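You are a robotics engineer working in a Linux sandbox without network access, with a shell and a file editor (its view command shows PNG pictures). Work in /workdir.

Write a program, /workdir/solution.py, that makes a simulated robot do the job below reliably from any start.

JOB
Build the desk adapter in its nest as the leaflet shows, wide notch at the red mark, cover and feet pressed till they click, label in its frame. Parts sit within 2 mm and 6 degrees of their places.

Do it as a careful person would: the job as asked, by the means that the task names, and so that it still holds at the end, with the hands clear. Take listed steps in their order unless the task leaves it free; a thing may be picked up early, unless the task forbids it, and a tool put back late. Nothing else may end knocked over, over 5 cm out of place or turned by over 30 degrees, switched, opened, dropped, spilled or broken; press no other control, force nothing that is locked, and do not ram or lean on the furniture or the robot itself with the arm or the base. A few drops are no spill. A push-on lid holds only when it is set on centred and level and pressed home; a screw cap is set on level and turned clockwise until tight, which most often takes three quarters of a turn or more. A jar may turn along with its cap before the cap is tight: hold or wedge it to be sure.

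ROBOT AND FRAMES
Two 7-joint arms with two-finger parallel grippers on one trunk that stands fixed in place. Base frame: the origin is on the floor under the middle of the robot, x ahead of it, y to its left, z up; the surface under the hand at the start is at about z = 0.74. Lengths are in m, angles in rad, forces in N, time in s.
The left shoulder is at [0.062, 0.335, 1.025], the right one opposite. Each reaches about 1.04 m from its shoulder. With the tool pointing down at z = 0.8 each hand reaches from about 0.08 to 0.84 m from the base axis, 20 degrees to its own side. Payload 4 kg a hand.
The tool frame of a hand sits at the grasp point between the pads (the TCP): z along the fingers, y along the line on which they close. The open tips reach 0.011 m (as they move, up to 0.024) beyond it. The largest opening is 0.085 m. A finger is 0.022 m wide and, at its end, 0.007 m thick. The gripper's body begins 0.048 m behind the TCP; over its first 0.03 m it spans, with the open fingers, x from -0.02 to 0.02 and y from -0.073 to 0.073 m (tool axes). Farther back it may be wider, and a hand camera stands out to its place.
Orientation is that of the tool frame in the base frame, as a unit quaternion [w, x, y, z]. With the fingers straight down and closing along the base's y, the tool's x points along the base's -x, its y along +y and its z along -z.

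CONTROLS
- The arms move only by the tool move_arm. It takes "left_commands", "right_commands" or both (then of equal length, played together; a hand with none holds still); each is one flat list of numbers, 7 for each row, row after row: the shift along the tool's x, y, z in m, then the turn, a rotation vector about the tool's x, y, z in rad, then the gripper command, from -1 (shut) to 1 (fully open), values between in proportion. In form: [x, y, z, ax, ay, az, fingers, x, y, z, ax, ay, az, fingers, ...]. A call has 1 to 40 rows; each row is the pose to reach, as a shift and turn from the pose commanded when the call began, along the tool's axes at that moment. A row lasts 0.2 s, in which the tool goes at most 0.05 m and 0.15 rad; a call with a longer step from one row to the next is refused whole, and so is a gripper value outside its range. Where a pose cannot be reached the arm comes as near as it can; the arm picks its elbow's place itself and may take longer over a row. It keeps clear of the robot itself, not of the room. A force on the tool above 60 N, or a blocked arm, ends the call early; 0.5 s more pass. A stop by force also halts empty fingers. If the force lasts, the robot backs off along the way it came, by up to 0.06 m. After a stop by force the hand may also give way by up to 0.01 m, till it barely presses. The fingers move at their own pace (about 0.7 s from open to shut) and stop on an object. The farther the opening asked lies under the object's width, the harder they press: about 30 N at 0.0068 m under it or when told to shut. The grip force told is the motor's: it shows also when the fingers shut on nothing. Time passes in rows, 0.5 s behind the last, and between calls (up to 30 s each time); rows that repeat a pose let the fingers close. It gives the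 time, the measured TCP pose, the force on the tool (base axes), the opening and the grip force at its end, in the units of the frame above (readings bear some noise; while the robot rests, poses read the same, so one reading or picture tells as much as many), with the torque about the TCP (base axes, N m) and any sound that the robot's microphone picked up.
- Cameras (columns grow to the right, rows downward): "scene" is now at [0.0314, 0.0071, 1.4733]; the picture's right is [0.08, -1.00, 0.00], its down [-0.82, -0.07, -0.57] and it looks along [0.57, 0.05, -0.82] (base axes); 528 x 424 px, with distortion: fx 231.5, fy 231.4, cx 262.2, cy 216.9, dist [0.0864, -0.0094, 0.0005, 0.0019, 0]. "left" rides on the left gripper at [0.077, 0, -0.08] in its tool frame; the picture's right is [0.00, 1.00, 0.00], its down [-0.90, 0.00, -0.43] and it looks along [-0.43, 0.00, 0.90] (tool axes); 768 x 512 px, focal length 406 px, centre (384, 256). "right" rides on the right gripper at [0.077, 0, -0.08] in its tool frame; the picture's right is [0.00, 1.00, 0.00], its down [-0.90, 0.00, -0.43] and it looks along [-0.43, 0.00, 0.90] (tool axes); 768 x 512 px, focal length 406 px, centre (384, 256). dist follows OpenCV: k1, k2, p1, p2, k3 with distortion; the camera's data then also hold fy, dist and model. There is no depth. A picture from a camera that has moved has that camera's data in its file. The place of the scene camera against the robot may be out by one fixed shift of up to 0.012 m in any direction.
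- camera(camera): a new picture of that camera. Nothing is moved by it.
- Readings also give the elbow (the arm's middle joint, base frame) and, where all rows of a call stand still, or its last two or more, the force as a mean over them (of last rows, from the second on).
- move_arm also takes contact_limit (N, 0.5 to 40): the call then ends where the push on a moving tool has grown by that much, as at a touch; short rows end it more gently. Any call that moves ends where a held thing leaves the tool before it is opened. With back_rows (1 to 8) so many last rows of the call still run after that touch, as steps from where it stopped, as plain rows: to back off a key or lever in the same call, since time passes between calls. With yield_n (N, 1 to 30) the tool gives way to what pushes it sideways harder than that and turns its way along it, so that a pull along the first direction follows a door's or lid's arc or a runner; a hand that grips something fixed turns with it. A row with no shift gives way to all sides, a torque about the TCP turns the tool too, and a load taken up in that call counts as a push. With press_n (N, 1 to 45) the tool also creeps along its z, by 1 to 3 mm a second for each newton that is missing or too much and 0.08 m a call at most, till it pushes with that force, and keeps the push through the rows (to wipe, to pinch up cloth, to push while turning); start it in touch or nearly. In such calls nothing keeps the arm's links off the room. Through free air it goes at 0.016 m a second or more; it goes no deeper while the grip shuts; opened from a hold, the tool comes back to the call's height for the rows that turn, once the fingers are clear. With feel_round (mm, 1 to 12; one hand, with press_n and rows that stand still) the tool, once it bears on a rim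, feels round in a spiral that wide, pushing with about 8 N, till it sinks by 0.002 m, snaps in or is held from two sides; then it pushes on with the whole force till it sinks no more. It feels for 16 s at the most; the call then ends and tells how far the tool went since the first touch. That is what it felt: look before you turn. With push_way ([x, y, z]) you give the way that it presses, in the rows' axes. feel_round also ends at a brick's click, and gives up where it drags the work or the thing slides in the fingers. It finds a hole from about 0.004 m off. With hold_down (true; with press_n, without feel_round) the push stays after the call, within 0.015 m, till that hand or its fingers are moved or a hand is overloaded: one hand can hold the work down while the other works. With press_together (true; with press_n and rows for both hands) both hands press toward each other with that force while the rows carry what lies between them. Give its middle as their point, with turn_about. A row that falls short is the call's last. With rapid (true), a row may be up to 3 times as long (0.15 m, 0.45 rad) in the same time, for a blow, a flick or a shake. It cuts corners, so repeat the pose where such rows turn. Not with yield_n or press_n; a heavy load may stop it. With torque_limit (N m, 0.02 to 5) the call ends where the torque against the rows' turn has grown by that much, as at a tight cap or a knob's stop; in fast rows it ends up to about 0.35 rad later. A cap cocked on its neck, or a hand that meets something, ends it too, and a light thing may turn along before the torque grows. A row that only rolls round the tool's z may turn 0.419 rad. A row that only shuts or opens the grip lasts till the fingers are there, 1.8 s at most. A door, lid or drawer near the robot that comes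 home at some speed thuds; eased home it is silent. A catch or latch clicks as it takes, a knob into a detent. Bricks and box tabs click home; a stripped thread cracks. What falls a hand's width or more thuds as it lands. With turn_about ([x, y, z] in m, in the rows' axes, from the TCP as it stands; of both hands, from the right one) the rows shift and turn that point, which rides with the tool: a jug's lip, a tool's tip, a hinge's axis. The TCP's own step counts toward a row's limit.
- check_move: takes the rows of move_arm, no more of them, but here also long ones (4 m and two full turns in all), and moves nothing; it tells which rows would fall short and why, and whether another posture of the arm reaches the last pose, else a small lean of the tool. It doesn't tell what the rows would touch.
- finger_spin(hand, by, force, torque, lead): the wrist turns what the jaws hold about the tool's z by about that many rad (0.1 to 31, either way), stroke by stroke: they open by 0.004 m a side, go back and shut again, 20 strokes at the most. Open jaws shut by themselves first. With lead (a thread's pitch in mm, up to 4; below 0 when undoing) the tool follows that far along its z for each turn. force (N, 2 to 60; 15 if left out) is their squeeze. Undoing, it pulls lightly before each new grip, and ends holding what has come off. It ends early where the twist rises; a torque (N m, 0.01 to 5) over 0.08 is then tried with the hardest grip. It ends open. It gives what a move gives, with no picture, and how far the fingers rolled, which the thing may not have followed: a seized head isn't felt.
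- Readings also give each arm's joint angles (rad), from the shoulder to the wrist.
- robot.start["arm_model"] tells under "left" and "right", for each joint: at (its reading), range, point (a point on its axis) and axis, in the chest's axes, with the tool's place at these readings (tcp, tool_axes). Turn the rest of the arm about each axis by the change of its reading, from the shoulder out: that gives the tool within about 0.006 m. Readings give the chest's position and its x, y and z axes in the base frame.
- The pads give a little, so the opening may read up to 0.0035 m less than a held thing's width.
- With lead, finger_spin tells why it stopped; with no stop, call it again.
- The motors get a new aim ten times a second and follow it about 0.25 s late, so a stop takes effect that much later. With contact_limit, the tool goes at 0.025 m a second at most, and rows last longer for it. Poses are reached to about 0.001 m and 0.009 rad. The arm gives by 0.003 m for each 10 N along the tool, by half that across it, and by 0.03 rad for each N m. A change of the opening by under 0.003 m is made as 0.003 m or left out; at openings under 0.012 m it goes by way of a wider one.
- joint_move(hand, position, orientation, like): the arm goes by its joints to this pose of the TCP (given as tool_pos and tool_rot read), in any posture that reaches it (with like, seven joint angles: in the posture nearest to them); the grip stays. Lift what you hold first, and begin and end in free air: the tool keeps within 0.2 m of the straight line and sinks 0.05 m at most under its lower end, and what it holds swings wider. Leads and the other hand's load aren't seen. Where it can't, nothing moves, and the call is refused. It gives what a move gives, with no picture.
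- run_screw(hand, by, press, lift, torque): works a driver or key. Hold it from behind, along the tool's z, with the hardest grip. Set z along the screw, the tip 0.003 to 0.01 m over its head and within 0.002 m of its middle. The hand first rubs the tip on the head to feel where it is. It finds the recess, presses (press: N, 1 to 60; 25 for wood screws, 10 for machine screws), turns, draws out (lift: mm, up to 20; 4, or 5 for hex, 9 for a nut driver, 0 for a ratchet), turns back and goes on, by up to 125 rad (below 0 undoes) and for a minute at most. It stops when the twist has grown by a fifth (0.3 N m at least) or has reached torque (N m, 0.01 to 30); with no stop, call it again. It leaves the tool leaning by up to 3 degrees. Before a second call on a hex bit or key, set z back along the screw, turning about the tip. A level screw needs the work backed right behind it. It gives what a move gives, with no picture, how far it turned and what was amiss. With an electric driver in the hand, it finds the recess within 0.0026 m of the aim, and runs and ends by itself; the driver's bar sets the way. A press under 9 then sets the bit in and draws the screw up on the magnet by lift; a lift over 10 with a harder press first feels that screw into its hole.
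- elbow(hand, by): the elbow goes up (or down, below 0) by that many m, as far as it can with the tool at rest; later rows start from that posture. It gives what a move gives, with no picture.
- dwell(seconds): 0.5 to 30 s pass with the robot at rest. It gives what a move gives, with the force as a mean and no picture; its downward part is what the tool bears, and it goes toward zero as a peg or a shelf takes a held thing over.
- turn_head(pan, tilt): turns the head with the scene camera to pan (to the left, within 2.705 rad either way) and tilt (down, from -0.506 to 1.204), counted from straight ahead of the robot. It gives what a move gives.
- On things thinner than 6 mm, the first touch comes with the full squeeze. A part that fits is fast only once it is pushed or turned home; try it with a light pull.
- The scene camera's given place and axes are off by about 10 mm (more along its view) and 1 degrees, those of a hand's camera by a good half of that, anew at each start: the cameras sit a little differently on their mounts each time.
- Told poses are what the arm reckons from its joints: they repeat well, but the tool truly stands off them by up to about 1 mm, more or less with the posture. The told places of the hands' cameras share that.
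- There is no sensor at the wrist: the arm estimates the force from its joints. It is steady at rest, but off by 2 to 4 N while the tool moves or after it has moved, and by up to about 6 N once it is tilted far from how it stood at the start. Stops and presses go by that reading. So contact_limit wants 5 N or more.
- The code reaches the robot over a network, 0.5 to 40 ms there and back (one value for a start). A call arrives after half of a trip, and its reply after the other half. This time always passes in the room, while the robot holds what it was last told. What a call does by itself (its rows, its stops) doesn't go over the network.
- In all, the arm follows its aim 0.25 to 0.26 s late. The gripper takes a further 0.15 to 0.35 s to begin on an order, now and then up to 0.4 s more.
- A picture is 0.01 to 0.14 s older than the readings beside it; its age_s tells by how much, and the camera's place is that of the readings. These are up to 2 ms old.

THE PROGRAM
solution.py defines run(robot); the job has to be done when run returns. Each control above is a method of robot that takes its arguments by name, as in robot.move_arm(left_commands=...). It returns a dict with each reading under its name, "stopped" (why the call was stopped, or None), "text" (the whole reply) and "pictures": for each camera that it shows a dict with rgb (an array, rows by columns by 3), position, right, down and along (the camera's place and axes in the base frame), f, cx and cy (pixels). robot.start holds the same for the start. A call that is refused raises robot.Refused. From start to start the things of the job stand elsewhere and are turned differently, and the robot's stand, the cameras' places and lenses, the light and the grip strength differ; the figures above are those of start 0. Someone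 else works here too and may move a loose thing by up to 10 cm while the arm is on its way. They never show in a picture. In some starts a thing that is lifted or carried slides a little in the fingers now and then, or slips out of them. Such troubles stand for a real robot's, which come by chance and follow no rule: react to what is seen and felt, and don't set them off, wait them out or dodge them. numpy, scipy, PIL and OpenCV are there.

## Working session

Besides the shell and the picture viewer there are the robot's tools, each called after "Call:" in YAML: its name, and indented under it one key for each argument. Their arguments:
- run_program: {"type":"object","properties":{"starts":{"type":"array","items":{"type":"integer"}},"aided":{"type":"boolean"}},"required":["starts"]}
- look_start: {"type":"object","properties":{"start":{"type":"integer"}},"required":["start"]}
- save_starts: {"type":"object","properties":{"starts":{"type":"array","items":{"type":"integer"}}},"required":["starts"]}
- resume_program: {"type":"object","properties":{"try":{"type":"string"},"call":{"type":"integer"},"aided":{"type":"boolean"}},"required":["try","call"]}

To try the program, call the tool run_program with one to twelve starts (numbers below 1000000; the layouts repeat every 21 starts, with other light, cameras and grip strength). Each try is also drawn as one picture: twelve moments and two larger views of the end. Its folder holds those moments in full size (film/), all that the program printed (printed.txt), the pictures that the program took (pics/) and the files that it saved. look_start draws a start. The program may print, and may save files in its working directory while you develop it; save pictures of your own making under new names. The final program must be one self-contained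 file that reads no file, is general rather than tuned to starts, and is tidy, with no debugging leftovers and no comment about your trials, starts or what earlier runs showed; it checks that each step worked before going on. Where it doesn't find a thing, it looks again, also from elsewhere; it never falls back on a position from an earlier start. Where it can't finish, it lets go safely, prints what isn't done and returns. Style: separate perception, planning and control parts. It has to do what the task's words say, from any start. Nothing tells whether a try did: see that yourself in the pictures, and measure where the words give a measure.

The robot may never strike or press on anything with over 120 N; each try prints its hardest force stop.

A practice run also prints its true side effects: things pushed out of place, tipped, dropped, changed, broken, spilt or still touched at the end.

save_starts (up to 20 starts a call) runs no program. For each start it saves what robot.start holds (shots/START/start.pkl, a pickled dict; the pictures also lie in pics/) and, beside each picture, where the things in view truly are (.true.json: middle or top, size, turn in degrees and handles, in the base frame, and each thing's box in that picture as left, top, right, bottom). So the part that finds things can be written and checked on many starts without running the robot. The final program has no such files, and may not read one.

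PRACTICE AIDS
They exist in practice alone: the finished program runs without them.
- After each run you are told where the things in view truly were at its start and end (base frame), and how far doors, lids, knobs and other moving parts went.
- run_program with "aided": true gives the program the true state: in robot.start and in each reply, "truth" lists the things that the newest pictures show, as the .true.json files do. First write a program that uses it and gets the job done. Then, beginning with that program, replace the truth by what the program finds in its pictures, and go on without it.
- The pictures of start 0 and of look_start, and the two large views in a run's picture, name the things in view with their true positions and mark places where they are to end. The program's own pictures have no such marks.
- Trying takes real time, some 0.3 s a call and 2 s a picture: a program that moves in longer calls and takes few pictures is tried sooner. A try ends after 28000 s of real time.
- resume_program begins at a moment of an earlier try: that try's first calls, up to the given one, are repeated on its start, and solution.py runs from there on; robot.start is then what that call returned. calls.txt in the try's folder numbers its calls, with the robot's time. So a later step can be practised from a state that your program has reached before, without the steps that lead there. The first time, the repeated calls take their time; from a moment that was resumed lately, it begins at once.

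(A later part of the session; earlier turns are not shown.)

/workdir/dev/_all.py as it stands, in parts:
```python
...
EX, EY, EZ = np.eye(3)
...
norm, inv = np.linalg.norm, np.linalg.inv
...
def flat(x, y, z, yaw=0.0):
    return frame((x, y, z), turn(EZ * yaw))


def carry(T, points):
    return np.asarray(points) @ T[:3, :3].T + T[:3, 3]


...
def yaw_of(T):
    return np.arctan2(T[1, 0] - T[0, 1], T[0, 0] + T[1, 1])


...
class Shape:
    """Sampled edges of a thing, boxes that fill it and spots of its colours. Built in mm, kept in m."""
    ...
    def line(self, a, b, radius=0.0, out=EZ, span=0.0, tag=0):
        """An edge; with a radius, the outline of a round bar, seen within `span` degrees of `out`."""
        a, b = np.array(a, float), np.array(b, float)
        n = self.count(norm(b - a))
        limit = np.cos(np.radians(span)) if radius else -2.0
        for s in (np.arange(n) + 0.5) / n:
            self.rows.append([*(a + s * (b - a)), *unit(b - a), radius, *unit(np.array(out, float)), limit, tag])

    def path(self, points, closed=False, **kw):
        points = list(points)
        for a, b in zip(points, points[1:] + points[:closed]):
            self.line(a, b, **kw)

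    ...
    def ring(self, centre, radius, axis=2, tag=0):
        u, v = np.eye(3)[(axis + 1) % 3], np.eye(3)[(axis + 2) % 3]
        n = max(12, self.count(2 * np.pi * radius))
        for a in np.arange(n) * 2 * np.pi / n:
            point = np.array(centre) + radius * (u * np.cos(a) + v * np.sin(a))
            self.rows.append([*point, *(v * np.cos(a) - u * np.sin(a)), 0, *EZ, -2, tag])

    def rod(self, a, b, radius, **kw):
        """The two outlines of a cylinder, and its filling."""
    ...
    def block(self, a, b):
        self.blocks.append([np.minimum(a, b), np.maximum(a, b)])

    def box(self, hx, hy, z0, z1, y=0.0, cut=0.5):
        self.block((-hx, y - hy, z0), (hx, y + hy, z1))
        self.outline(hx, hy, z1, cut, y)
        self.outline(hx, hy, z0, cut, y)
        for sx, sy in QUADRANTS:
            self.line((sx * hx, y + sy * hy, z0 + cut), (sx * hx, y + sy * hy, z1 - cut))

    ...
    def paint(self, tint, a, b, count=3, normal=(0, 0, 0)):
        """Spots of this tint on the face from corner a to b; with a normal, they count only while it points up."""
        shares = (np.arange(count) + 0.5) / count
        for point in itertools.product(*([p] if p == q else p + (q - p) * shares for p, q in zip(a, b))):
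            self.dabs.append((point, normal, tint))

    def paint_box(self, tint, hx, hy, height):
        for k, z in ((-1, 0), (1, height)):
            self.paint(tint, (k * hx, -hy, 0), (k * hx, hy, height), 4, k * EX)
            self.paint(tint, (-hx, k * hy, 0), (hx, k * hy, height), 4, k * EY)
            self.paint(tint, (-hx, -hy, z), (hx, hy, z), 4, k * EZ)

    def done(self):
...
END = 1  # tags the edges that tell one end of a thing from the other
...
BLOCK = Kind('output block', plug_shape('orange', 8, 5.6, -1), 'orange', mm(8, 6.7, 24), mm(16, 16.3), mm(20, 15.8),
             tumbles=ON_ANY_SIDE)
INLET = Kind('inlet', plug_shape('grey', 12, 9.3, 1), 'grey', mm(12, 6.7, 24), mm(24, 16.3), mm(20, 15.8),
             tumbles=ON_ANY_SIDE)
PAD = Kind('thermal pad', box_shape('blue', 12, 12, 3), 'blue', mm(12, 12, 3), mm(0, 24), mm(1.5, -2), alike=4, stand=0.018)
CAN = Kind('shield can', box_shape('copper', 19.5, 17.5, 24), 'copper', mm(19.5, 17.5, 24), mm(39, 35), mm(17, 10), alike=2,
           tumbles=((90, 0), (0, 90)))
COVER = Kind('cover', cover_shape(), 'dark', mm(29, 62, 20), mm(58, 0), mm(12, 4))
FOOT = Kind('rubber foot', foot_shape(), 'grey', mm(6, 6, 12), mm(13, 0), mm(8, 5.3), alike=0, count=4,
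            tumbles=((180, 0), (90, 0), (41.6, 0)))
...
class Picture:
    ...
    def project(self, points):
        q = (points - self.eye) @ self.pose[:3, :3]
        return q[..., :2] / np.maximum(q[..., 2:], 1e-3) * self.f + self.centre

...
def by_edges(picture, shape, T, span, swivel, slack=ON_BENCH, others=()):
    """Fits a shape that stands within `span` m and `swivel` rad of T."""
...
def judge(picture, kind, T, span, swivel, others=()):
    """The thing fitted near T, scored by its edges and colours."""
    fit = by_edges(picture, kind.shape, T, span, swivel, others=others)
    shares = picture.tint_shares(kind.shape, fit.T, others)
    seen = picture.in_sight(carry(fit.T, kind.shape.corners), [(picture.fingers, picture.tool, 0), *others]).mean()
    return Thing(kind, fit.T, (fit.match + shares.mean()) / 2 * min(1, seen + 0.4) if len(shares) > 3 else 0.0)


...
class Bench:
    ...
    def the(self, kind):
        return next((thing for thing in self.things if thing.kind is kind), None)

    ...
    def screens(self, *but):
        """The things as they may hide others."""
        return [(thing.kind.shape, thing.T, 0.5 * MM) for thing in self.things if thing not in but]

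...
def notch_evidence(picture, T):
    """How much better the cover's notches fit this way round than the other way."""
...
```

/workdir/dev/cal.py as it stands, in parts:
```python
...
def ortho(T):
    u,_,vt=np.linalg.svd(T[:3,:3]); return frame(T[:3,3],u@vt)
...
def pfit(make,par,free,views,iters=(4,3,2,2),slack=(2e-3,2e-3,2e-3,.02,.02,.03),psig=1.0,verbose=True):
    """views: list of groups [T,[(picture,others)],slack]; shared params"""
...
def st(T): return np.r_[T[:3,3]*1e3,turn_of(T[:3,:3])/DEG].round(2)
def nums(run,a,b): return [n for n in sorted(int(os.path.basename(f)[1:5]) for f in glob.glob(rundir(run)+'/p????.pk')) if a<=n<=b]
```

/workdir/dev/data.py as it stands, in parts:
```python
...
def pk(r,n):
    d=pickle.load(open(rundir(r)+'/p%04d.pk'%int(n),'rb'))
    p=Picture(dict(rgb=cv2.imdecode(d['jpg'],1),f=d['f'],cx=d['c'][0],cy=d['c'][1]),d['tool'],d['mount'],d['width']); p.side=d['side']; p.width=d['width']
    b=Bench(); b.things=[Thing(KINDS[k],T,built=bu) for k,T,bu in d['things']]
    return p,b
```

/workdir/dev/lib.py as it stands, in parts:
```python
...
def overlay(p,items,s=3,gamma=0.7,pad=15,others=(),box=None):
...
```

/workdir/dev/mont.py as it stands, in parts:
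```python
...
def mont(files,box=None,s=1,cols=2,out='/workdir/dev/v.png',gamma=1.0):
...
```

```bash
cd /workdir; ls runs; cat runs/015_start1/log.txt | cut -c1-220 | head -150; cat dev/mont.py dev/t4.py
```

```text
002_start1
004_start0
005_start0
006_start0
008_start10
009_start0
010_start0
011_start0
012_start0
013_start0
014_start0
015_start0
015_start1
  14    25 mount left True [-2.75  0.87  6.04  0.38  0.77  0.51]
  14    25 mount right True [0.86 5.98 0.34 0.41 0.32 0.06]
  14    25 survey nest [660.89 -14.24 739.72] y-90 t0 s0.89 m0.15; feeder [595.23 275.57 737.63] y-90 t0 s0.93 m0.21; shell [465.31  11.91 738.98] y86 t0 s0.87 m0.04; cover [613.57 128.33 738.71] y93 t1 s0.87 m0.00; boar
  14    25 === STEP 0 lower shell
  16    52 close True shell [464.28  12.53 740.6 ] y86 t0 s0.82 m0.05
  16    52 plan ('right', 'final', 'lean -0/0 roll 0 head 0 open 16')
  21    62  probe True F [-0.4 -0.5  1.2] end [ 0.05 -0.55 -0.48]
  23    64 pick True w 58.0 shell [463.9   12.63 740.37] y86 t0 s0.82 m0.05
  26    70  held m0.77 [-0.27 -0.01 -0.04 -0.35 -0.02 -0.14] w 58.0
  26    70  nest True [-0.22 -0.85  0.78 -0.43 -0.08 -0.17] [660.03 -14.03 740.5 ]
  26    70  miss [ 1.33  0.68 23.47  0.43 -0.47  0.4 ] track [ 0.16 -1.   -0.79]
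  28    72  held m0.78 [ 0.   -0.   -0.   -0.03  0.01  0.  ] w 58.0
  28    72  nest True [-0.13 -0.06  0.25 -0.02 -0.01  0.01] [659.98 -13.89 740.75]
  28    72  miss [-0.29 -0.33 17.86 -0.01  0.07 -0.12] track [-0.22 -0.61 -0.69]
  30    73  held m0.76 [ 0.    0.   -0.01  0.    0.01  0.  ] w 58.0
  30    73  nest True [-0.04  0.25  0.1   0.04  0.02 -0.02] [660.23 -13.85 740.85]
  30    73  miss [-0.08 -0.62 12.11 -0.08  0.01 -0.08] track [-0.41 -0.72 -0.54]
  31    75  probe True F [ 1.3 -1.9  1.4] end [ 0.04 -0.51  0.93]
  32    75  held m0.74 [ 0.01  0.   -0.01  0.02  0.   -0.  ] w 58.0
  32    75  nest True [ 0.05 -0.14 -0.05  0.    0.01 -0.01] [660.09 -13.9  740.8 ]
  32    75  miss [-0.51  0.27 -0.52  0.07 -0.03 -0.05] track [-0.06 -0.3   0.73]
  37    80  nest True [-0.09 -0.1  -0.03  0.04  0.01 -0.02] [659.99 -13.81 740.77]
  37    80 check True [-0.51  0.41 -0.35  0.13  0.   -0.03] m0.87 [-0.51  0.57 -0.02  0.01 -0.   -0.02] m0.83
  37    80 === STEP 1 shield channel
  39    83 close True channel [ 726.81 -186.22  739.81] y100 t1 s0.69 m1.00
  39    83 plan ('right', 'final', 'lean 0/0 roll -1 head -0 open 16')
  43    87  probe True F [ 1.5 -1.8  0.9] end [-1.09 -0.33 -1.46]
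  45    90 pick True w 50.8 channel [ 726.87 -186.36  739.89] y-80 t0 s0.69 m1.00
  47    92  held m0.85 [-0.06  0.01 -0.46 -0.03 -0.03  0.04] w 50.8
  47    92  nest True [-0.04 -0.17 -0.24 -0.03 -0.02  0.02] [659.82 -13.77 740.53]
  47    92  miss [ 0.32 -0.05 29.13  0.04 -0.06  0.22] track [-0.19 -0.26 -1.07]
  49    94  held m0.85 [ 0.01 -0.01 -0.01  0.01 -0.03 -0.01] w 50.8
  49    94  nest True [ 0.06 -0.05  0.29  0.06  0.    0.01] [659.76 -13.82 740.82]
  49    94  miss [ 0.23 -0.51 22.68 -0.07 -0.06 -0.26] track [-0.83 -0.53 -0.61]
  51    95  held m0.85 [ 0.02  0.   -0.01 -0.02  0.03  0.  ] w 50.8
  51    95  nest True [ 0.11  0.08 -0.14 -0.03  0.01  0.01] [659.85 -13.93 740.68]
  51    95  miss [ 0.06  0.39 17.46  0.03 -0.06 -0.28] track [-0.06 -0.56 -0.02]
  52    98  probe False F [-0.3 -0.4  4.7] end [ 0.69 -0.4   4.  ]
  53    98  held m0.83 [ 0.14  0.04 -0.16  0.06  0.01  0.07] w 50.8
  53    98  nest True [ 0.02 -0.02  0.09 -0.01  0.02  0.01] [659.83 -13.94 740.77]
  53    98  miss [-0.44  1.36  2.77  0.56  0.1  -0.36] track [-0.19  0.36  0.13]
      #54 {'press_n': 12, 'feel_round': 2.5} the right tool went since the first touch: [-0.0007, -0.0001, -0.0038] | stopped in row 2 (right hand): it sank and bears again, or is held from two sides; the commanded pose 
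  55   113  held m0.84 [-0.06  0.   -1.04 -0.07  1.02 -0.01] w 50.8
  55   113  nest True [-0.14  0.1   0.08 -0.05 -0.02 -0.04] [659.92 -13.81 740.86]
  55   113  miss [-0.03 -0.6  -0.12 -0.58 -0.44  0.63] track [-0.03 -0.15 -0.01]
  60   118  nest True [-0.11  0.08 -0.09  0.06  0.05 -0.  ] [660.01 -13.7  740.77]
  60   118 check True [-0.22 -0.52 -1.22  0.07  0.02  0.51] m0.90 [-0.21  0.29 -0.01 -0.    0.    0.51] m0.81
  60   118 === STEP 2 circuit board
  62   120 close True board [ 611.1  -231.77  740.52] y-53 t1 s0.86 m0.25
  62   120 plan ('right', 'final', 'lean 0/-0 roll -1 head -90 open 16')
  66   126  probe True F [ 0.4 -0.5  4. ] end [1.6  0.11 1.58]
  68   129 pick True w 30.4 board [ 610.56 -231.39  739.86] y-53 t0 s0.86 m0.25
  70   131  held m0.63 [ 0.72  0.17 -1.47  0.37 -1.07  0.57] w 30.4
  70   131  nest True [ 0.3  -0.39  0.31 -0.09 -0.09  0.08] [659.61 -14.   741.08]
  70   131  miss [-0.09  0.58 35.86  0.39  1.06 -0.49] track [ 0.36  0.37 -0.79]
  72   133  held m0.62 [ 0.22 -0.03 -0.28  0.26 -0.05  0.15] w 30.4
  72   133  nest True [-0.15  0.01 -0.34 -0.02  0.01 -0.  ] [659.62 -13.85 740.74]
  72   133  miss [ 0.34  0.47 29.4   0.66  0.29 -0.3 ] track [ 0.58  0.21 -0.53]
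  74   134  held m0.64 [ 0.06 -0.01 -0.11  0.09 -0.35  0.06] w 30.4
  74   134  nest True [ 0.14  0.04  0.07 -0.    0.05  0.01] [659.67 -13.98 740.82]
  74   134  miss [-0.01  0.3  22.97  0.22  0.06  0.13] track [ 0.73  0.21 -0.24]
  75   138  probe True F [-0.4 -0.5  3.5] end [0.95 0.68 2.04]
  76   138  held m0.71 [-0.46 -0.01  0.05  0.03  1.85 -0.52] w 30.4
  76   138  nest True [-0.05  0.13 -0.39  0.02 -0.02 -0.02] [659.79 -13.93 740.43]
  76   138  miss [-0.54  0.32  0.89  0.05 -1.54  0.69] track [0.96 0.59 2.03]
      #77 {'press_n': 12, 'feel_round': 2.5} the right tool went since the first touch: [0.0005, -0.0018, -0.0013] | stopped in row 2 (right hand): it sank and bears again, or is held from two sides; the commanded pose i
  78   152  held m0.72 [-0.49  0.14  0.04  0.49 -0.87 -0.29] w 30.8
  78   152  nest True [-0.03 -0.17  0.21  0.03  0.03 -0.01] [659.62 -13.9  740.64]
  78   152  miss [ 0.44  0.41 -0.43 -0.22 -0.31 -0.21] track [-0.05 -0.02  0.13]
  83   158  nest True [-0.05  0.35  0.32 -0.06 -0.03  0.02] [659.97 -13.86 740.96]
  83   158 check True [ 1.    0.61  0.15  0.82 -0.06 -0.16] m0.76 [ 0.9   0.43 -0.    0.   -0.    0.04] m0.71
  83   158 === STEP 3 output block
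  85   161 close True block [ 457.01 -255.67  738.77] y57 t0 s0.83 m0.20
  85   161 plan ('right', 'final', 'lean 0/-0 roll 0 head 0 open 16')
  90   171  probe True F [ 1.4 -1.5 -0.5] end [0.25 0.32 0.34]
  92   174 pick True w 16.0 block [ 458.15 -256.75  739.  ] y58 t1 s0.83 m0.20
  94   179  held m0.65 [-0.97  0.31  0.12 -0.29 -1.37 -0.04] w 16.0
  94   179  nest True [-0.34  0.34  0.53  0.24 -0.   -0.01] [660.31 -13.52 741.49]
  94   179  miss [-0.18 -1.22 28.5  -1.67 -0.39  0.34] track [ 0.25  0.94 -0.54]
  96   181  held m0.68 [-0.03  0.04  0.04 -0.07 -0.08 -0.07] w 16.0
  96   181  nest True [ 0.31 -0.68 -0.66 -0.07 -0.02 -0.02] [659.63 -13.82 740.82]
  96   181  miss [ 0.35  0.86 22.85 -0.03  0.01 -0.08] track [ 0.48  0.28 -0.73]
  98   182  held m0.65 [-0.48 -0.01  0.5  -0.06  1.56 -0.05] w 16.0
  98   182  nest True [-0.09  0.13  0.23  0.01 -0.   -0.01] [659.76 -13.73 741.06]
  98   182  miss [-0.05 -0.28 16.52  1.55 -0.04 -0.02] track [0.33 0.72 0.09]
      #99 {'contact_limit': 7} stopped in row 10 (right hand): the force on the tool changed by as much as was asked; the commanded pose now lies on the row's line, as far along as the tool got
  99   185  probe False F [ 0.4 -1.3  0.9] end [0.69 1.11 7.05]
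 100   185  held m0.57 [ 0.9  -0.1  -1.52  0.05 -1.6  -0.08] w 16.0
 100   185  nest True [-0.03  0.19 -0.11  0.01  0.05 -0.01] [659.95 -13.7  740.94]
 100   185  miss [-0.56  1.15  6.89 -1.22  0.03  0.14] track [ 0.14  0.   -0.15]
      #101 {'press_n': 12, 'feel_round': 2.5} the right tool went since the first touch: [-0.0038, -0.0006, -0.009] | stopped in row 2 (right hand): it sank and bears again, or is held from two sides; the commanded pose 
 102   192  held m0.65 [-14.06  -0.12   9.91   0.03 -29.54   0.08] w 16.0
 102   192  nest True [-0.02 -0.02 -0.18  0.01 -0.01  0.01] [659.93 -13.69 740.76]
 102   192  miss [ -0.33 -23.23 -11.23 -30.81   0.37   0.21] track [ 0.05  0.07 -0.35]
 107   197  nest True [ 0.27 -0.12  0.34 -0.06 -0.05  0.01] [659.81 -13.96 741.11]
 107   197 check True [-0.81 -0.48  0.54  0.62  2.4  -1.72] m0.83 [ 0.04 -0.97  0.    0.   -0.   -1.01] m0.81
 107   197 === STEP 4 inlet
 109   199 close True inlet [537.43 -95.98 739.07] y100 t1 s0.84 m0.18
 109   199 plan ('right', 'final', 'lean -9/-8 roll -0 head 180 open 16')
 113   204  probe True F [ 1.9 -1.2  1.1] end [-0.42  0.08 -0.42]
 115   207 pick True w 23.9 inlet [536.59 -96.15 738.24] y100 t1 s0.84 m0.18
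 118   213  held m0.70 [-1.34 -0.08  0.19  0.07 -1.1   0.06] w 23.9
 118   213  nest True [-0.82  0.07  0.06 -0.11  0.06 -0.01] [659.88 -13.14 741.17]
 118   213  miss [ 0.61  2.16 29.75  1.32 -0.1  -0.2 ] track [0.61 0.22 0.23]
 120   214  held m0.72 [-0.29 -0.26  0.32  0.25 -0.21 -0.06] w 23.9
 120   214  nest True [ 0.63 -0.17 -0.31 -0.02 -0.02 -0.  ] [659.71 -13.77 740.85]
 120   214  miss [-0.78  0.54 21.96  0.33 -0.35  0.22] track [ 0.57  0.73 -0.38]
 122   216  held m0.82 [-0.19 -0.07  0.28 -0.09  0.06  0.01] w 23.9
 122   216  nest True [ 0.1   0.09  0.12  0.05 -0.03  0.01] [659.8  -13.87 740.97]
 122   216  miss [ 0.24 -0.08 15.67 -0.32  0.2   0.25] track [ 0.54  0.12 -0.48]
      #123 {'contact_limit': 7} stopped in row 9 (right hand): the force on the tool changed by as much as was asked; the commanded pose now lies on the row's line, as far along as the tool got
 123   218  probe False F [ 0.7 -1.1  0.8] end [1.24 0.14 6.48]
 124   218  held m0.83 [ 1.69  0.35 -1.76 -0.09  1.8   0.04] w 23.9
 124   218  nest True [-0.08  0.1  -0.01  0.02  0.05 -0.01] [659.89 -13.79 740.96]
 124   218  miss [-0.31 -1.86  6.23 -1.91  0.23  0.16] track [-0.11  0.07 -0.05]
      #125 {'press_n': 12, 'feel_round': 2.5} the right tool went since the first touch: [0.0015, 0.0002, -0.0087] | stopped in row 2 (right hand): it sank and bears again, or is held from two sides; the commanded pose i
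 126   224  held m0.84 [ 0.39 -0.05 -0.36  0.02  0.52 -0.02] w 23.9
 126   224  nest True [ 0.15 -0.08  0.13 -0.02 -0.05  0.  ] [659.82 -13.93 741.09]
 126   224  miss [-0.37 -0.7  -2.2  -1.98  0.06 -0.03] track [-0.07 -0.25  0.55]
 131   229  nest True [-0.22 -0.23  0.21 -0.11  0.06 -0.01] [659.59 -13.71 741.3 ]
 131   229 check True [-0.39 -0.69 -1.42  1.34 -0.29 -0.08] m0.92 [-0.5  -2.   -0.01 -0.   -0.    0.18] m0.87
 131   229 === STEP 5 thermal pad
 135   239 close True pad [747.12 137.81 756.26] y3 t0 s0.91 m1.00
 135   239 plan ('left', 'final', 'lean 8/8 roll -0 head -90 open 16')
 139   244  probe True F [0.8 0.  0.1] end [ 0.59 -0.58  0.43]
 141   246 pick True w 23.9 pad [746.56 137.76 755.56] y3 t0 s0.91 m1.00
 143   250  held m0.74 [-0.93 -0.1   0.37 -0.44 -1.48  0.52] w 23.9
 143   250  nest True [ 1.02  0.49 -2.03  0.08 -0.12  0.14] [660.07 -14.72 739.27]
 143   250  miss [-1.09  0.17 18.55 -0.43  1.62 -0.49] track [ 0.5  -0.75  0.02]
 145   251  held m0.85 [-0.24  0.08  0.19 -0.32 -1.03  0.37] w 23.9
 145   251  nest True [-0.27  0.39  0.33  0.01 -0.02 -0.  ] [660.45 -14.45 739.6 ]
 145   251  miss [-0.17 -0.5   9.97 -0.26  0.98 -0.32] track [ 0.46 -0.49  0.57]
 147   253  held m0.85 [ 0.04 -0.01  0.03 -0.17  0.29  0.13] w 23.9
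 147   253  nest True [ 0.29 -0.28 -0.36 -0.08 -0.09 -0.  ] [660.17 -14.74 739.24]
 147   253  miss [ 0.47  0.35  4.63 -0.23 -0.07 -0.52] track [ 0.7  -1.31  0.61]
 148   254  probe True F [1.7 0.4 3.8] end [ 1.13 -0.98  3.25]
 149   254  held m0.90 [ 0.04 -0.02 -0.01 -0.15  0.4   0.05] w 23.9
 149   254  nest True [ 0.07  0.22  0.24  0.05  0.01 -0.01] [660.4  -14.81 739.48]
 149   254  miss [ 0.15  0.58  0.95  0.03 -0.43 -0.1 ] track [ 1.22 -1.    3.59]
 154   260  nest True [-0.   -0.06  0.21  0.04  0.08  0.02] [660.33 -14.81 739.69]
 154   260 check True [ 1.06  0.53 -1.84  1.05 -0.58  0.61] m0.95 [ 1.73  0.42 -0.    0.   -0.    0.79] m0.81
 154   260 === STEP 6 shield can
 157   267 close True can [ 759.18 -287.79  738.84] y47 t0 s0.91 m0.17
 157   267 plan ('right', 'final', 'lean 8/8 roll 0 head 90 open 16')
 161   272  probe True F [ 1.  -0.4  1.2] end [-0.25 -0.19 -0.48]
 163   274 pick True w 34.7 can [ 758.86 -287.81  738.41] y47 t0 s0.91 m0.17
 165   277  held m0.86 [-0.08  0.04 -0.58  0.06  0.48  0.11] w 34.7
 165   277  nest True [-1.21 -0.43  1.43  0.05  0.08 -0.12] [659.9  -13.6  741.12]
 165   277  miss [-0.82 -0.28 36.71  0.   -0.75  0.02] track [-0.29  0.17  0.05]
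 167   278  held m0.85 [ 0.1  -0.06 -0.11  0.18  0.05  0.12] w 34.7
import sys,pickle
from PIL import Image
def load(p):
    d=pickle.load(open(p,'rb')); return d['pictures'][d['side']]
def mont(files,box=None,s=1,cols=2,out='/workdir/dev/v.png',gamma=1.0):
    import numpy as np
    ims=[]
    for f in files:
        a=load(f)['rgb'] if isinstance(f,str) and f.endswith('pkl') else (np.array(Image.open(f).convert('RGB')) if isinstance(f,str) else f)
        if gamma!=1: a=(255*(a/255.)**gamma).astype('uint8')
        i=Image.fromarray(a)
        if box: i=i.crop(box)
        ims.append(i.resize((int(i.width*s),int(i.height*s)),Image.LANCZOS))
    w,h=max(i.width for i in ims),max(i.height for i in ims)
    W=Image.new('RGB',(w*cols,h*((len(ims)+cols-1)//cols)))
    for k,i in enumerate(ims): W.paste(i,(w*(k%cols),h*(k//cols)))
    W.save(out)
from cal import *
r='15.1'
P=nestpics(r,[n for n in nums(r,35,226) if norm(pk(r,n)[0].tool[:2,3]-[0.66,-0.015])<0.075])
print([p.n for p in P])
for kind,a,b in ((SHELL,38,176),(CHANNEL,60,176),(BOARD,80,154),(BLOCK,107,176),(INLET,131,176),(PAD,154,169),(CAN,176,194),(COVER,206,226)):
    Q=[p for p in P if a<=p.n<=b]; T=[t for t in Q[1].b.things if t.kind is kind][0].T if len(Q)>1 else None
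    if T is None: continue
    v=[[T,[(p,scr(p,kind)) for p in Q]]]; pfit(lambda:kind.shape,{},[],v,iters=(6,4,3,2,2)); print(kind.name,len(Q),st(v[0][0]))
```

View /workdir/start0/pics/000_scene.png

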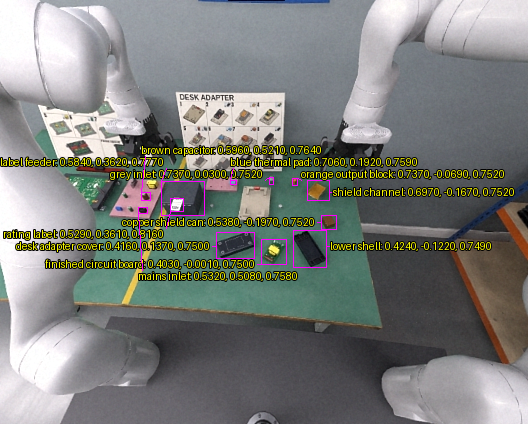

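```bash
cd /workdir; cat runs/015_start1/log.txt | cut -c1-200 | tail -n +151 | grep -v ' nest ' | head -70; ls runs/015_start1 | grep -v '^p0' ; head -5 runs/015_start1/calls.txt; cat dev/tab.txt | head -20
```

```text
 167   278  miss [-0.23 -0.64 30.11  0.21  0.1  -0.13] track [ 0.51 -0.01 -0.4 ]
 169   280  held m0.83 [-0.06  0.03  0.04  0.03 -0.34  0.02] w 34.7
 169   280  miss [-0.44  0.   24.3   0.2   0.48 -0.13] track [ 0.15 -0.49 -0.56]
 170   283  probe True F [ 1.8 -1.9  0.5] end [ 0.12 -0.09  0.72]
 171   283  held m0.88 [-0.19  0.04 -0.37 -0.02 -2.   -0.13] w 34.7
 171   283  miss [-0.98 -0.2  -0.62  0.17  2.58 -0.02] track [0.37 0.05 0.59]
 176   288 check True [-5.16  0.1   0.78  1.01 12.84  0.35] m0.77 [ 0.79 -0.37 -0.01  0.   -0.    0.49] m0.70
 176   288 === STEP 7 cover
 181   302 close True cover [614.59 128.06 738.57] y93 t0 s0.90 m0.10
 181   302 plan ('left', 'final', 'lean -8/-8 roll -0 head 180 open 16')
 185   307  probe True F [ 1.7 -1.  -0.4] end [ 0.28 -1.12  0.02]
 187   310 pick True w 58.0 cover [612.97 127.4  739.45] y93 t0 s0.90 m0.10
 190   316  held m0.81 [-0.24  0.03  0.19 -0.1   0.04 -0.07] w 58.0
 190   316  miss [ 0.46  0.99 32.35  0.17  0.08 -0.01] track [ 0.8  -1.21  0.94]
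 192   318  held m0.81 [-0.   -0.   -0.01 -0.04 -0.02  0.  ] w 58.0
 192   318  miss [-0.49 -0.39 21.87  0.12  0.14  0.05] track [ 0.49 -0.66  0.26]
 194   319  held m0.80 [ 0.   -0.    0.01  0.05  0.01 -0.01] w 58.0
 194   319  miss [-0.26 -0.28 16.92  0.13  0.09  0.04] track [ 0.01 -0.77  0.51]
 195   322  probe True F [ 0.8 -1.8  2.4] end [ 0.7  -0.96  3.64]
 196   322  held m0.80 [-0.01  0.01  0.01  0.    0.01  0.  ] w 58.0
 196   322  miss [ 0.27  0.2   0.89 -0.22 -0.03  0.06] track [ 0.97 -1.3   3.29]
      #197 {} heard: snap
      #201 {'contact_limit': 6} stopped in row 6 (left hand): the force on the tool changed by as much as was asked; the commanded pose now lies on the row's line, as far along as the tool got
 201   330  probe False F [ 0.  -1.6 -0.3] end [ 1.47 -1.01  7.3 ]
 203   334 press False
 206   337 check True [ 0.16 -0.24  1.24 -0.15  0.04 -0.01] m0.89 [ 0.35  0.61  0.03  0.01 -0.    0.04] m0.46
 206   337 === STEP 8 rubber foot
 208   339 close True foot [770.14 -69.27 739.84] y-1 t0 s0.91 m0.07
 208   339 plan ('right', 'final', 'lean 8/8 roll 0 head 23 open 16')
 214   352  probe True F [ 1.2 -1.9 -0.5] end [-0.28 -0.09 -0.4 ]
 216   355 pick True w 12.4 foot [769.83 -68.56 740.47] y-63 t0 s0.91 m0.07
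 218   356  held m0.74 [-0.13 -0.05  0.47 -0.   -3.01 -0.  ] w 12.4
 218   356  miss [ 1.49 -0.51 18.36 -3.08  0.05 -0.  ] track [ 0.16 -1.07  0.6 ]
 220   358  held m0.75 [ 0.14 -0.11 -0.03  0.09  0.63  0.02] w 12.4
 220   358  miss [ 0.09  0.16  9.95  0.87 -0.28  0.  ] track [ 0.25 -0.96 -0.42]
 222   359  held m0.71 [-0.01  0.03 -0.13  0.02 -0.56  0.  ] w 12.8
 222   359  miss [-0.18  0.44  6.99 -0.35  0.02 -0.  ] track [-0.3  -0.43  0.38]
      #223 {'contact_limit': 7} stopped in row 5 (right hand): the force on the tool changed by as much as was asked; the commanded pose now lies on the row's line, as far along as the tool got
 223   361  probe False F [ 0.6 -1.6  1.6] end [ 1.1  -0.42 10.67]
 224   361  held m0.73 [ 0.1   0.01 -0.16  0.02 -0.21  0.  ] w 12.8
 224   361  miss [ 0.91  1.55  8.33 -0.59  0.03 -0.  ] track [-0.11 -0.31 -0.19]
      #225 {'press_n': 12, 'feel_round': 2.5} the right tool went since the first touch: [-0.0027, -0.0024, -0.0041]
 226   378  held m0.62 [-0.03  0.05 -0.89 -0.02 -0.8  -0.  ] w 12.8
 226   378  miss [ 2.81 -0.11  7.57 -0.31  0.52 -0.  ] track [ 0.33  0.34 -0.02]
 228   380  held m0.67 [ 0.31  0.04 -0.48 -0.03 -0.22 -0.01] w 12.8
 228   380  miss [ 3.91  1.78 13.37 -2.03 -0.13 -0.01] track [-0.49  0.53  0.21]
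 230   381  held m0.66 [ 0.2   0.04 -0.24  0.01 -0.9   0.  ] w 12.8
 230   381  miss [ 6.05  5.64 13.06 -0.03 -0.24  0.  ] track [ 0.55 -0.64 -0.15]
      #231 {} heard: snap | stops so far: 1 | stopped in row 8 (right hand): the arm was blocked (hand on something outside); the commanded pose is now the measured one
 232   384  held m0.63 [  3.9    0.26  -6.39   0.06 -19.31   0.03] w 12.8
 232   384  miss [  8.45   9.11  12.89 -18.86   0.52  -0.67] track [-0.24  0.2   0.22]
      #233 {'contact_limit': 7} stops so far: 1 | stopped in row 5 (right hand): the force on the tool changed by as much as was asked; the commanded pose now lies on the row's line, as far along as t
 233   386  probe False F [ 0.1 -2.3  0. ] end [ 20.38 -10.44  59.64]
 234   386  held m0.00 [-0.  0. -0. -0.  0.  0.] w 12.8
      #235 {} stops so far: 1
      #236 {} stops so far: 1
Traceback (most recent call last):
  File "solution.py", line 1791, in run
    for s in STEPS: job.do(s)
                    ~~~~~~^^^
  File "solution.py", line 1739, in g
    r=f(*a,**k)
  File "solution.py", line 1694, in do
    thing = self.locate(step.kind)
  File "solution.py", line 1669, in locate
    if self.look_close(thing):
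       ~~~~~~~~~~~~~~~^^^^^^^
  File "solution.py", line 1739, in g
    r=f(*a,**k)
  File "solution.py", line 1655, in look_close
calls.txt
film
film.png
log.txt
pics
printed.txt
snap00.pk
snap01.pk
snap02.pk
snap03.pk
snap04.pk
snap05.pk
snap06.pk
snap07.pk
snap08.pk
solution.py
1 4.8 s move_arm
2 6.2 s move_arm
3 11.1 s move_arm
4 12.4 s move_arm
5 12.5 s camera
--- 0 [0.5726, 0.3785, 0.9828] [0.5172, -0.1665, 1.0323] [0.08, 0.96] [-0.0001, 0.0001, 1.0248] 406.4 406.4 231.5
    lower shell [0.424, -0.122, 0.749] [0.058, 0.124, 0.018] 119.0 0
    shield channel [0.697, -0.167, 0.752] [0.051, 0.076, 0.024] -123.0 0
    finished circuit board [0.403, -0.001, 0.75] [0.047, 0.084, 0.021] 62.0 0
    grey inlet [0.737, 0.03, 0.752] [0.024, 0.017, 0.024] 7.0 0
    orange output block [0.737, -0.069, 0.752] [0.016, 0.017, 0.024] 153.0 0
    blue thermal pad [0.706, 0.192, 0.759] [0.024, 0.024, 0.003] -88.0 0
    copper shield can [0.538, -0.197, 0.752] [0.039, 0.035, 0.024] 22.0 0
    rating label [0.529, 0.361, 0.816] [0.034, 0.056, 0.0] -88.0 0
    desk adapter cover [0.416, 0.137, 0.75] [0.058, 0.124, 0.02] 26.0 0
    rubber foot [0.584, 0.256, 0.746] [0.013, 0.013, 0.012] -26.0 0
    rubber foot [0.602, -0.015, 0.746] [0.013, 0.013, 0.012] 26.0 0
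    rubber foot [0.503, 0.225, 0.746] [0.013, 0.013, 0.012] -3.0 0
    rubber foot [0.721, 0.37, 0.746] [0.013, 0.013, 0.012] -37.0 0
    label feeder [0.584, 0.362, 0.777] [0.12, 0.118, 0.075] -88.0 0
    brown capacitor [0.596, 0.521, 0.764] [0.022, 0.022, 0.035] -90.0 0
    mains inlet [0.532, 0.508, 0.758] [0.024, 0.016, 0.023] -90.0 0
--- 1 [0.4463, 0.1105, 1.0897] [0.4867, -0.2416, 1.0243] [0.031, 0.932] [0.0, -0.0001, 1.0246] 406.4 406.4 208.2
    lower shell [0.464, 0.012, 0.749] [0.058, 0.124, 0.018] 86.0 0
    shield channel [0.727, -0.187, 0.752] [0.051, 0.076, 0.024] 100.0 0
```

```bash
cd /workdir/dev; cat > t5.py <<'EOF'
from cal import *
def plug(half,nose,facing,dx=0,dy=0,dz=0,nx=0,ny=0,nz=0,nb=0):
    s=Shape(0.8); half+=dx; nose+=nx; hy=6.7+dy; top=21+nz; low=9.5+nb
    s.box(half,hy,0.2,24+dz,cut=1.0); s.paint_box('grey',half,hy,24)
    back,front=facing*hy,facing*(9.6+ny)
    s.block((-nose,0,low),(nose,front,top))
    s.path([(-nose,front,low),(-nose,front,top),(nose,front,top),(nose,front,low)],True,tag=END)
    s.line((-nose,back,top),(nose,back,top),tag=END)
    for x in(-nose,nose): s.path([(x,back,low),(x,back,top),(x,front,top)],tag=END)
    return s.done()
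def boxs(hx,hy,h,dx=0,dy=0,dz=0):
    s=Shape(1.0); s.box(hx+dx,hy+dy,0.2,h+dz); s.paint_box('grey',hx,hy,h); return s.done()
def onbench(kind,rn,z):
    v=[]
    for r,n in rn:
        p,b=pk(r,n); c=[t for t in b.things if t.kind is kind and not t.built]
        t=min(c,key=lambda t:norm(t.middle-p.eye)); T=flat(*t.T[:2,3],z,yaw_of(t.T))
        f=by_edges(p,kind.shape,T,4e-3,0.1,(6e-3,6e-3,1e-5,1e-5,1e-5,.1))
        v.append([f.T,[(p,b.screens(t))],(3e-3,3e-3,4e-4,.003,.003,.1)])
    return v
r='15.1'
print(nums(r,0,240)); print(nums('15.0',0,240))
for kind,rn,mk,free,z in((BLOCK,[(r,85),(r,88)],lambda **k:plug(8,5.6,-1,**k),'dx dy dz nx ny nz nb',.7405),(INLET,[(r,109),(r,111)],lambda **k:plug(12,9.3,1,**k),'dx dy dz nx ny nz nb',.7405),
    (CAN,[(r,157),(r,159)],lambda **k:boxs(19.5,17.5,24,**k),'dx dy dz',.7405),(PAD,[(r,135),(r,137)],lambda **k:boxs(12,12,3,**k),'dx dy dz',.7575)):
    v=onbench(kind,rn,z); print(kind.name); pfit(mk,{k:0 for k in free.split()},free.split(),v,psig=0.5); print([st(x[0]) for x in v])
EOF
python t5.py
```

```text
[5, 7, 9, 12, 14, 16, 19, 26, 28, 30, 32, 37, 39, 41, 47, 49, 51, 53, 55, 60, 62, 64, 70, 72, 74, 76, 78, 83, 85, 88, 94, 96, 98, 100, 102, 107, 109, 111, 118, 120, 122, 124, 126, 131, 135, 137, 143, 145, 147, 149, 154, 157, 159, 165, 167, 169, 171, 176, 179, 181, 183, 190, 192, 194, 196, 206, 208, 212, 218, 220, 222, 224, 226, 228, 230, 232, 234]
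[5, 7, 9, 12, 14, 16, 19, 25, 27, 29, 31, 36, 39, 41, 47, 49, 51, 53, 55, 60, 62, 65, 71, 73, 75, 77, 79, 84, 86, 89, 95, 101, 104, 110, 112, 114, 116, 118, 123, 125, 127, 133, 135, 137, 139, 141, 143, 145, 147, 149, 151, 153, 155, 157, 159, 161, 166, 168, 170, 172, 174, 177, 179, 182, 184, 186, 189, 191, 193, 196, 198, 200, 202, 205, 207, 209, 212, 214, 216, 219, 221, 223]
output block
{'dx': (0.06, 0.03), 'dy': (-0.11, 0.03), 'dz': (-1.03, 0.2), 'nx': (0.09, 0.07), 'ny': (-0.25, 0.06), 'nz': (-0.69, 0.23), 'nb': (0.21, 0.46)} match [0.76 0.94]
[array([ 457.08, -255.86,  740.2 ,    0.04,   -0.11,   57.22]), array([ 457.71, -256.54,  740.67,   -0.12,   -0.23,   57.33])]
inlet
{'dx': (-0.18, 0.03), 'dy': (-0.12, 0.03), 'dz': (-0.64, 0.22), 'nx': (0.44, 0.07), 'ny': (-0.06, 0.12), 'nz': (-0.14, 0.28), 'nb': (-0.0, 0.5)} match [0.77 0.83]
[array([537.89, -96.04, 740.65,  -0.07,   0.28,  99.94]), array([537.82, -95.95, 740.26,   0.05,   0.14,  99.62])]
shield can
{'dx': (-0.35, 0.06), 'dy': (-0.36, 0.05), 'dz': (0.98, 0.29)} match [0.87 0.89]
[array([ 759.86, -287.41,  740.82,    0.06,   -0.16,   47.  ]), array([ 759.46, -287.15,  740.2 ,   -0.04,   -0.08,   46.97])]
thermal pad
{'dx': (0.05, 0.03), 'dy': (0.05, 0.03), 'dz': (-2.66, 0.12)} match [0.95 0.97]
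[array([746.95, 137.9 , 757.88,   0.03,   0.04,   3.49]), array([746.1 , 137.71, 757.12,   0.04,  -0.04,   3.27])]
```

```bash
cd /workdir/dev; cat > t6.py <<'EOF'
from cal import *
ims=[]
for r,n in(('15.1',208),('15.1',212),('15.1',218),('15.1',222)):
    p,b=pk(r,n); t=min([t for t in b.things if t.kind is FOOT],key=lambda t:norm(t.middle-p.eye))
    u=p.project(t.middle).astype(int); w=45 if n>215 else 30
    a=p.rgb[u[1]-w:u[1]+w,u[0]-w:u[0]+w]; ims.append(cv2.resize(a,(400,400),interpolation=cv2.INTER_CUBIC))
mont(ims,cols=4,gamma=0.6)
EOF
python t6.py
```

```text
(no output)
```

View /workdir/dev/v.png

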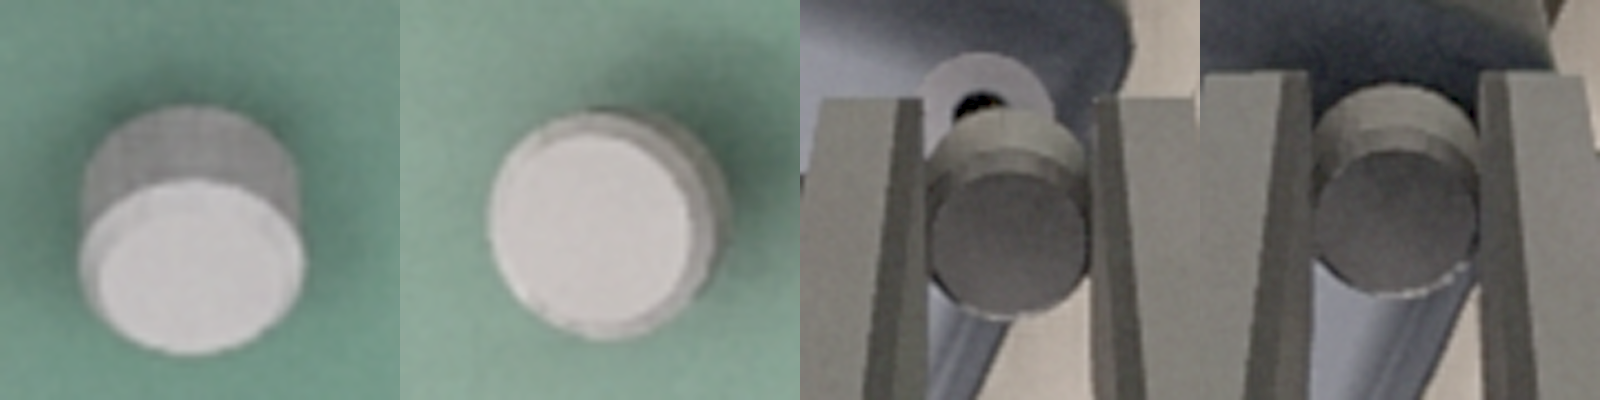

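```bash
cd /workdir/dev; cat > t6.py <<'EOF'
from cal import *
def foot(r=6.5,rt=5.5,zc=10.7,zb=4.0,top=12):
    s=Shape(0.6); s.rod((0,0,zb),(0,0,zc),r); s.rod((0,0,0),(0,0,4),1.8,tag=END); s.block((-3.9,-3.9,4),(3.9,3.9,12))
    s.ring((0,0,zb),r); s.ring((0,0,zc),r); s.ring((0,0,top),rt); s.paint('grey',(-5,-5,12),(5,5,12),4,EZ); return s.done()
v=[]
for r,n in(('15.1',208),('15.1',212),('15.1',218),('15.1',220),('15.1',222)):
    p,b=pk(r,n); t=min([t for t in b.things if t.kind is FOOT],key=lambda t:norm(t.middle-p.eye))
    T=ortho(t.T)
    if n<215: T=by_edges(p,FOOT.shape,flat(*T[:2,3],.7405),4e-3,0,(6e-3,6e-3,1e-5,1e-5,1e-5,.1)).T
    v.append([T,[(p,[])],(3e-3,3e-3,4e-4,.003,.003,.1) if n<215 else (2e-3,2e-3,1e-3,.01,.01,.1)])
par=pfit(foot,dict(r=6.5,rt=5.5,zc=10.7,zb=4.0),['r','rt','zc','zb'],v,psig=0.5); print([st(x[0]) for x in v])
mont([overlay(x[1][0][0],[(foot(**par),x[0])],s=6) for x in v],cols=5,s=0.6)
EOF
python t6.py
```

```text
{'r': (6.46, 0.02), 'rt': (5.48, 0.02), 'zc': (10.29, 0.07), 'zb': (3.6, 0.1)} match [0.83 0.79 0.69 0.29 0.69]
[array([770.24, -69.26, 740.46,   0.01,  -0.  ,  -2.89]), array([792.29, -23.48, 740.97,   0.  ,  -0.03,   1.56]), array([710.53, -34.37, 804.49,   0.27,  -0.04, -67.61]), array([710.05, -33.8 , 803.43,  -3.34,   2.47, -59.35]), array([710.88, -31.83, 794.49,   1.81,  -1.29, -66.72])]
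```

View /workdir/dev/v.png

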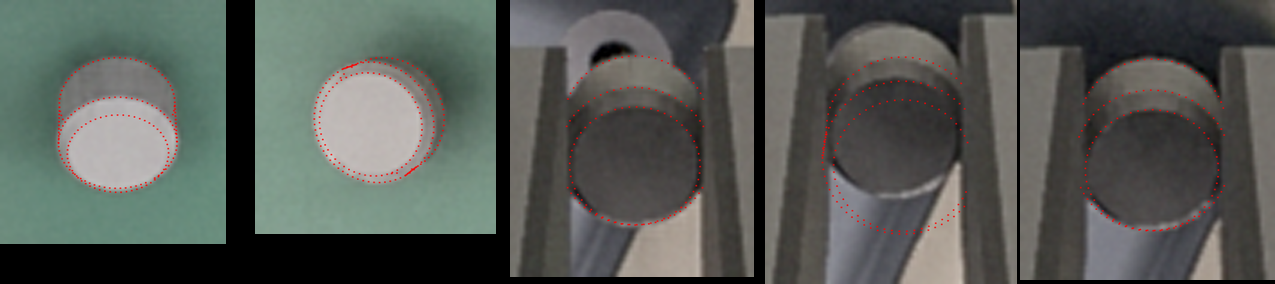

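```bash
cd /workdir/dev; cat > t6.py <<'EOF'
from cal import *
ims=[]
for r,n in(('15.1',179),('15.1',181)):
    p,b=pk(r,n); t=b.the(COVER); T=judge(p,COVER,t.T,5e-3,0.05).T
    e=min([carry(T,(0,k*.062,0.005)) for k in(1,-1)],key=lambda e:norm(e-p.eye)); u=p.project(e).astype(int)
    box=(u[0]-100,u[1]-60,u[0]+100,u[1]+60); print(notch_evidence(p,T))
    ims+=[overlay(p,[(COVER.shape,T@flat(0,0,0,a))],s=3,box=box,gamma=0.55) for a in(0,np.pi)]
mont(ims,cols=2)
EOF
python t6.py
```

```text
0.06934142398010465
0.027846622983830116
```

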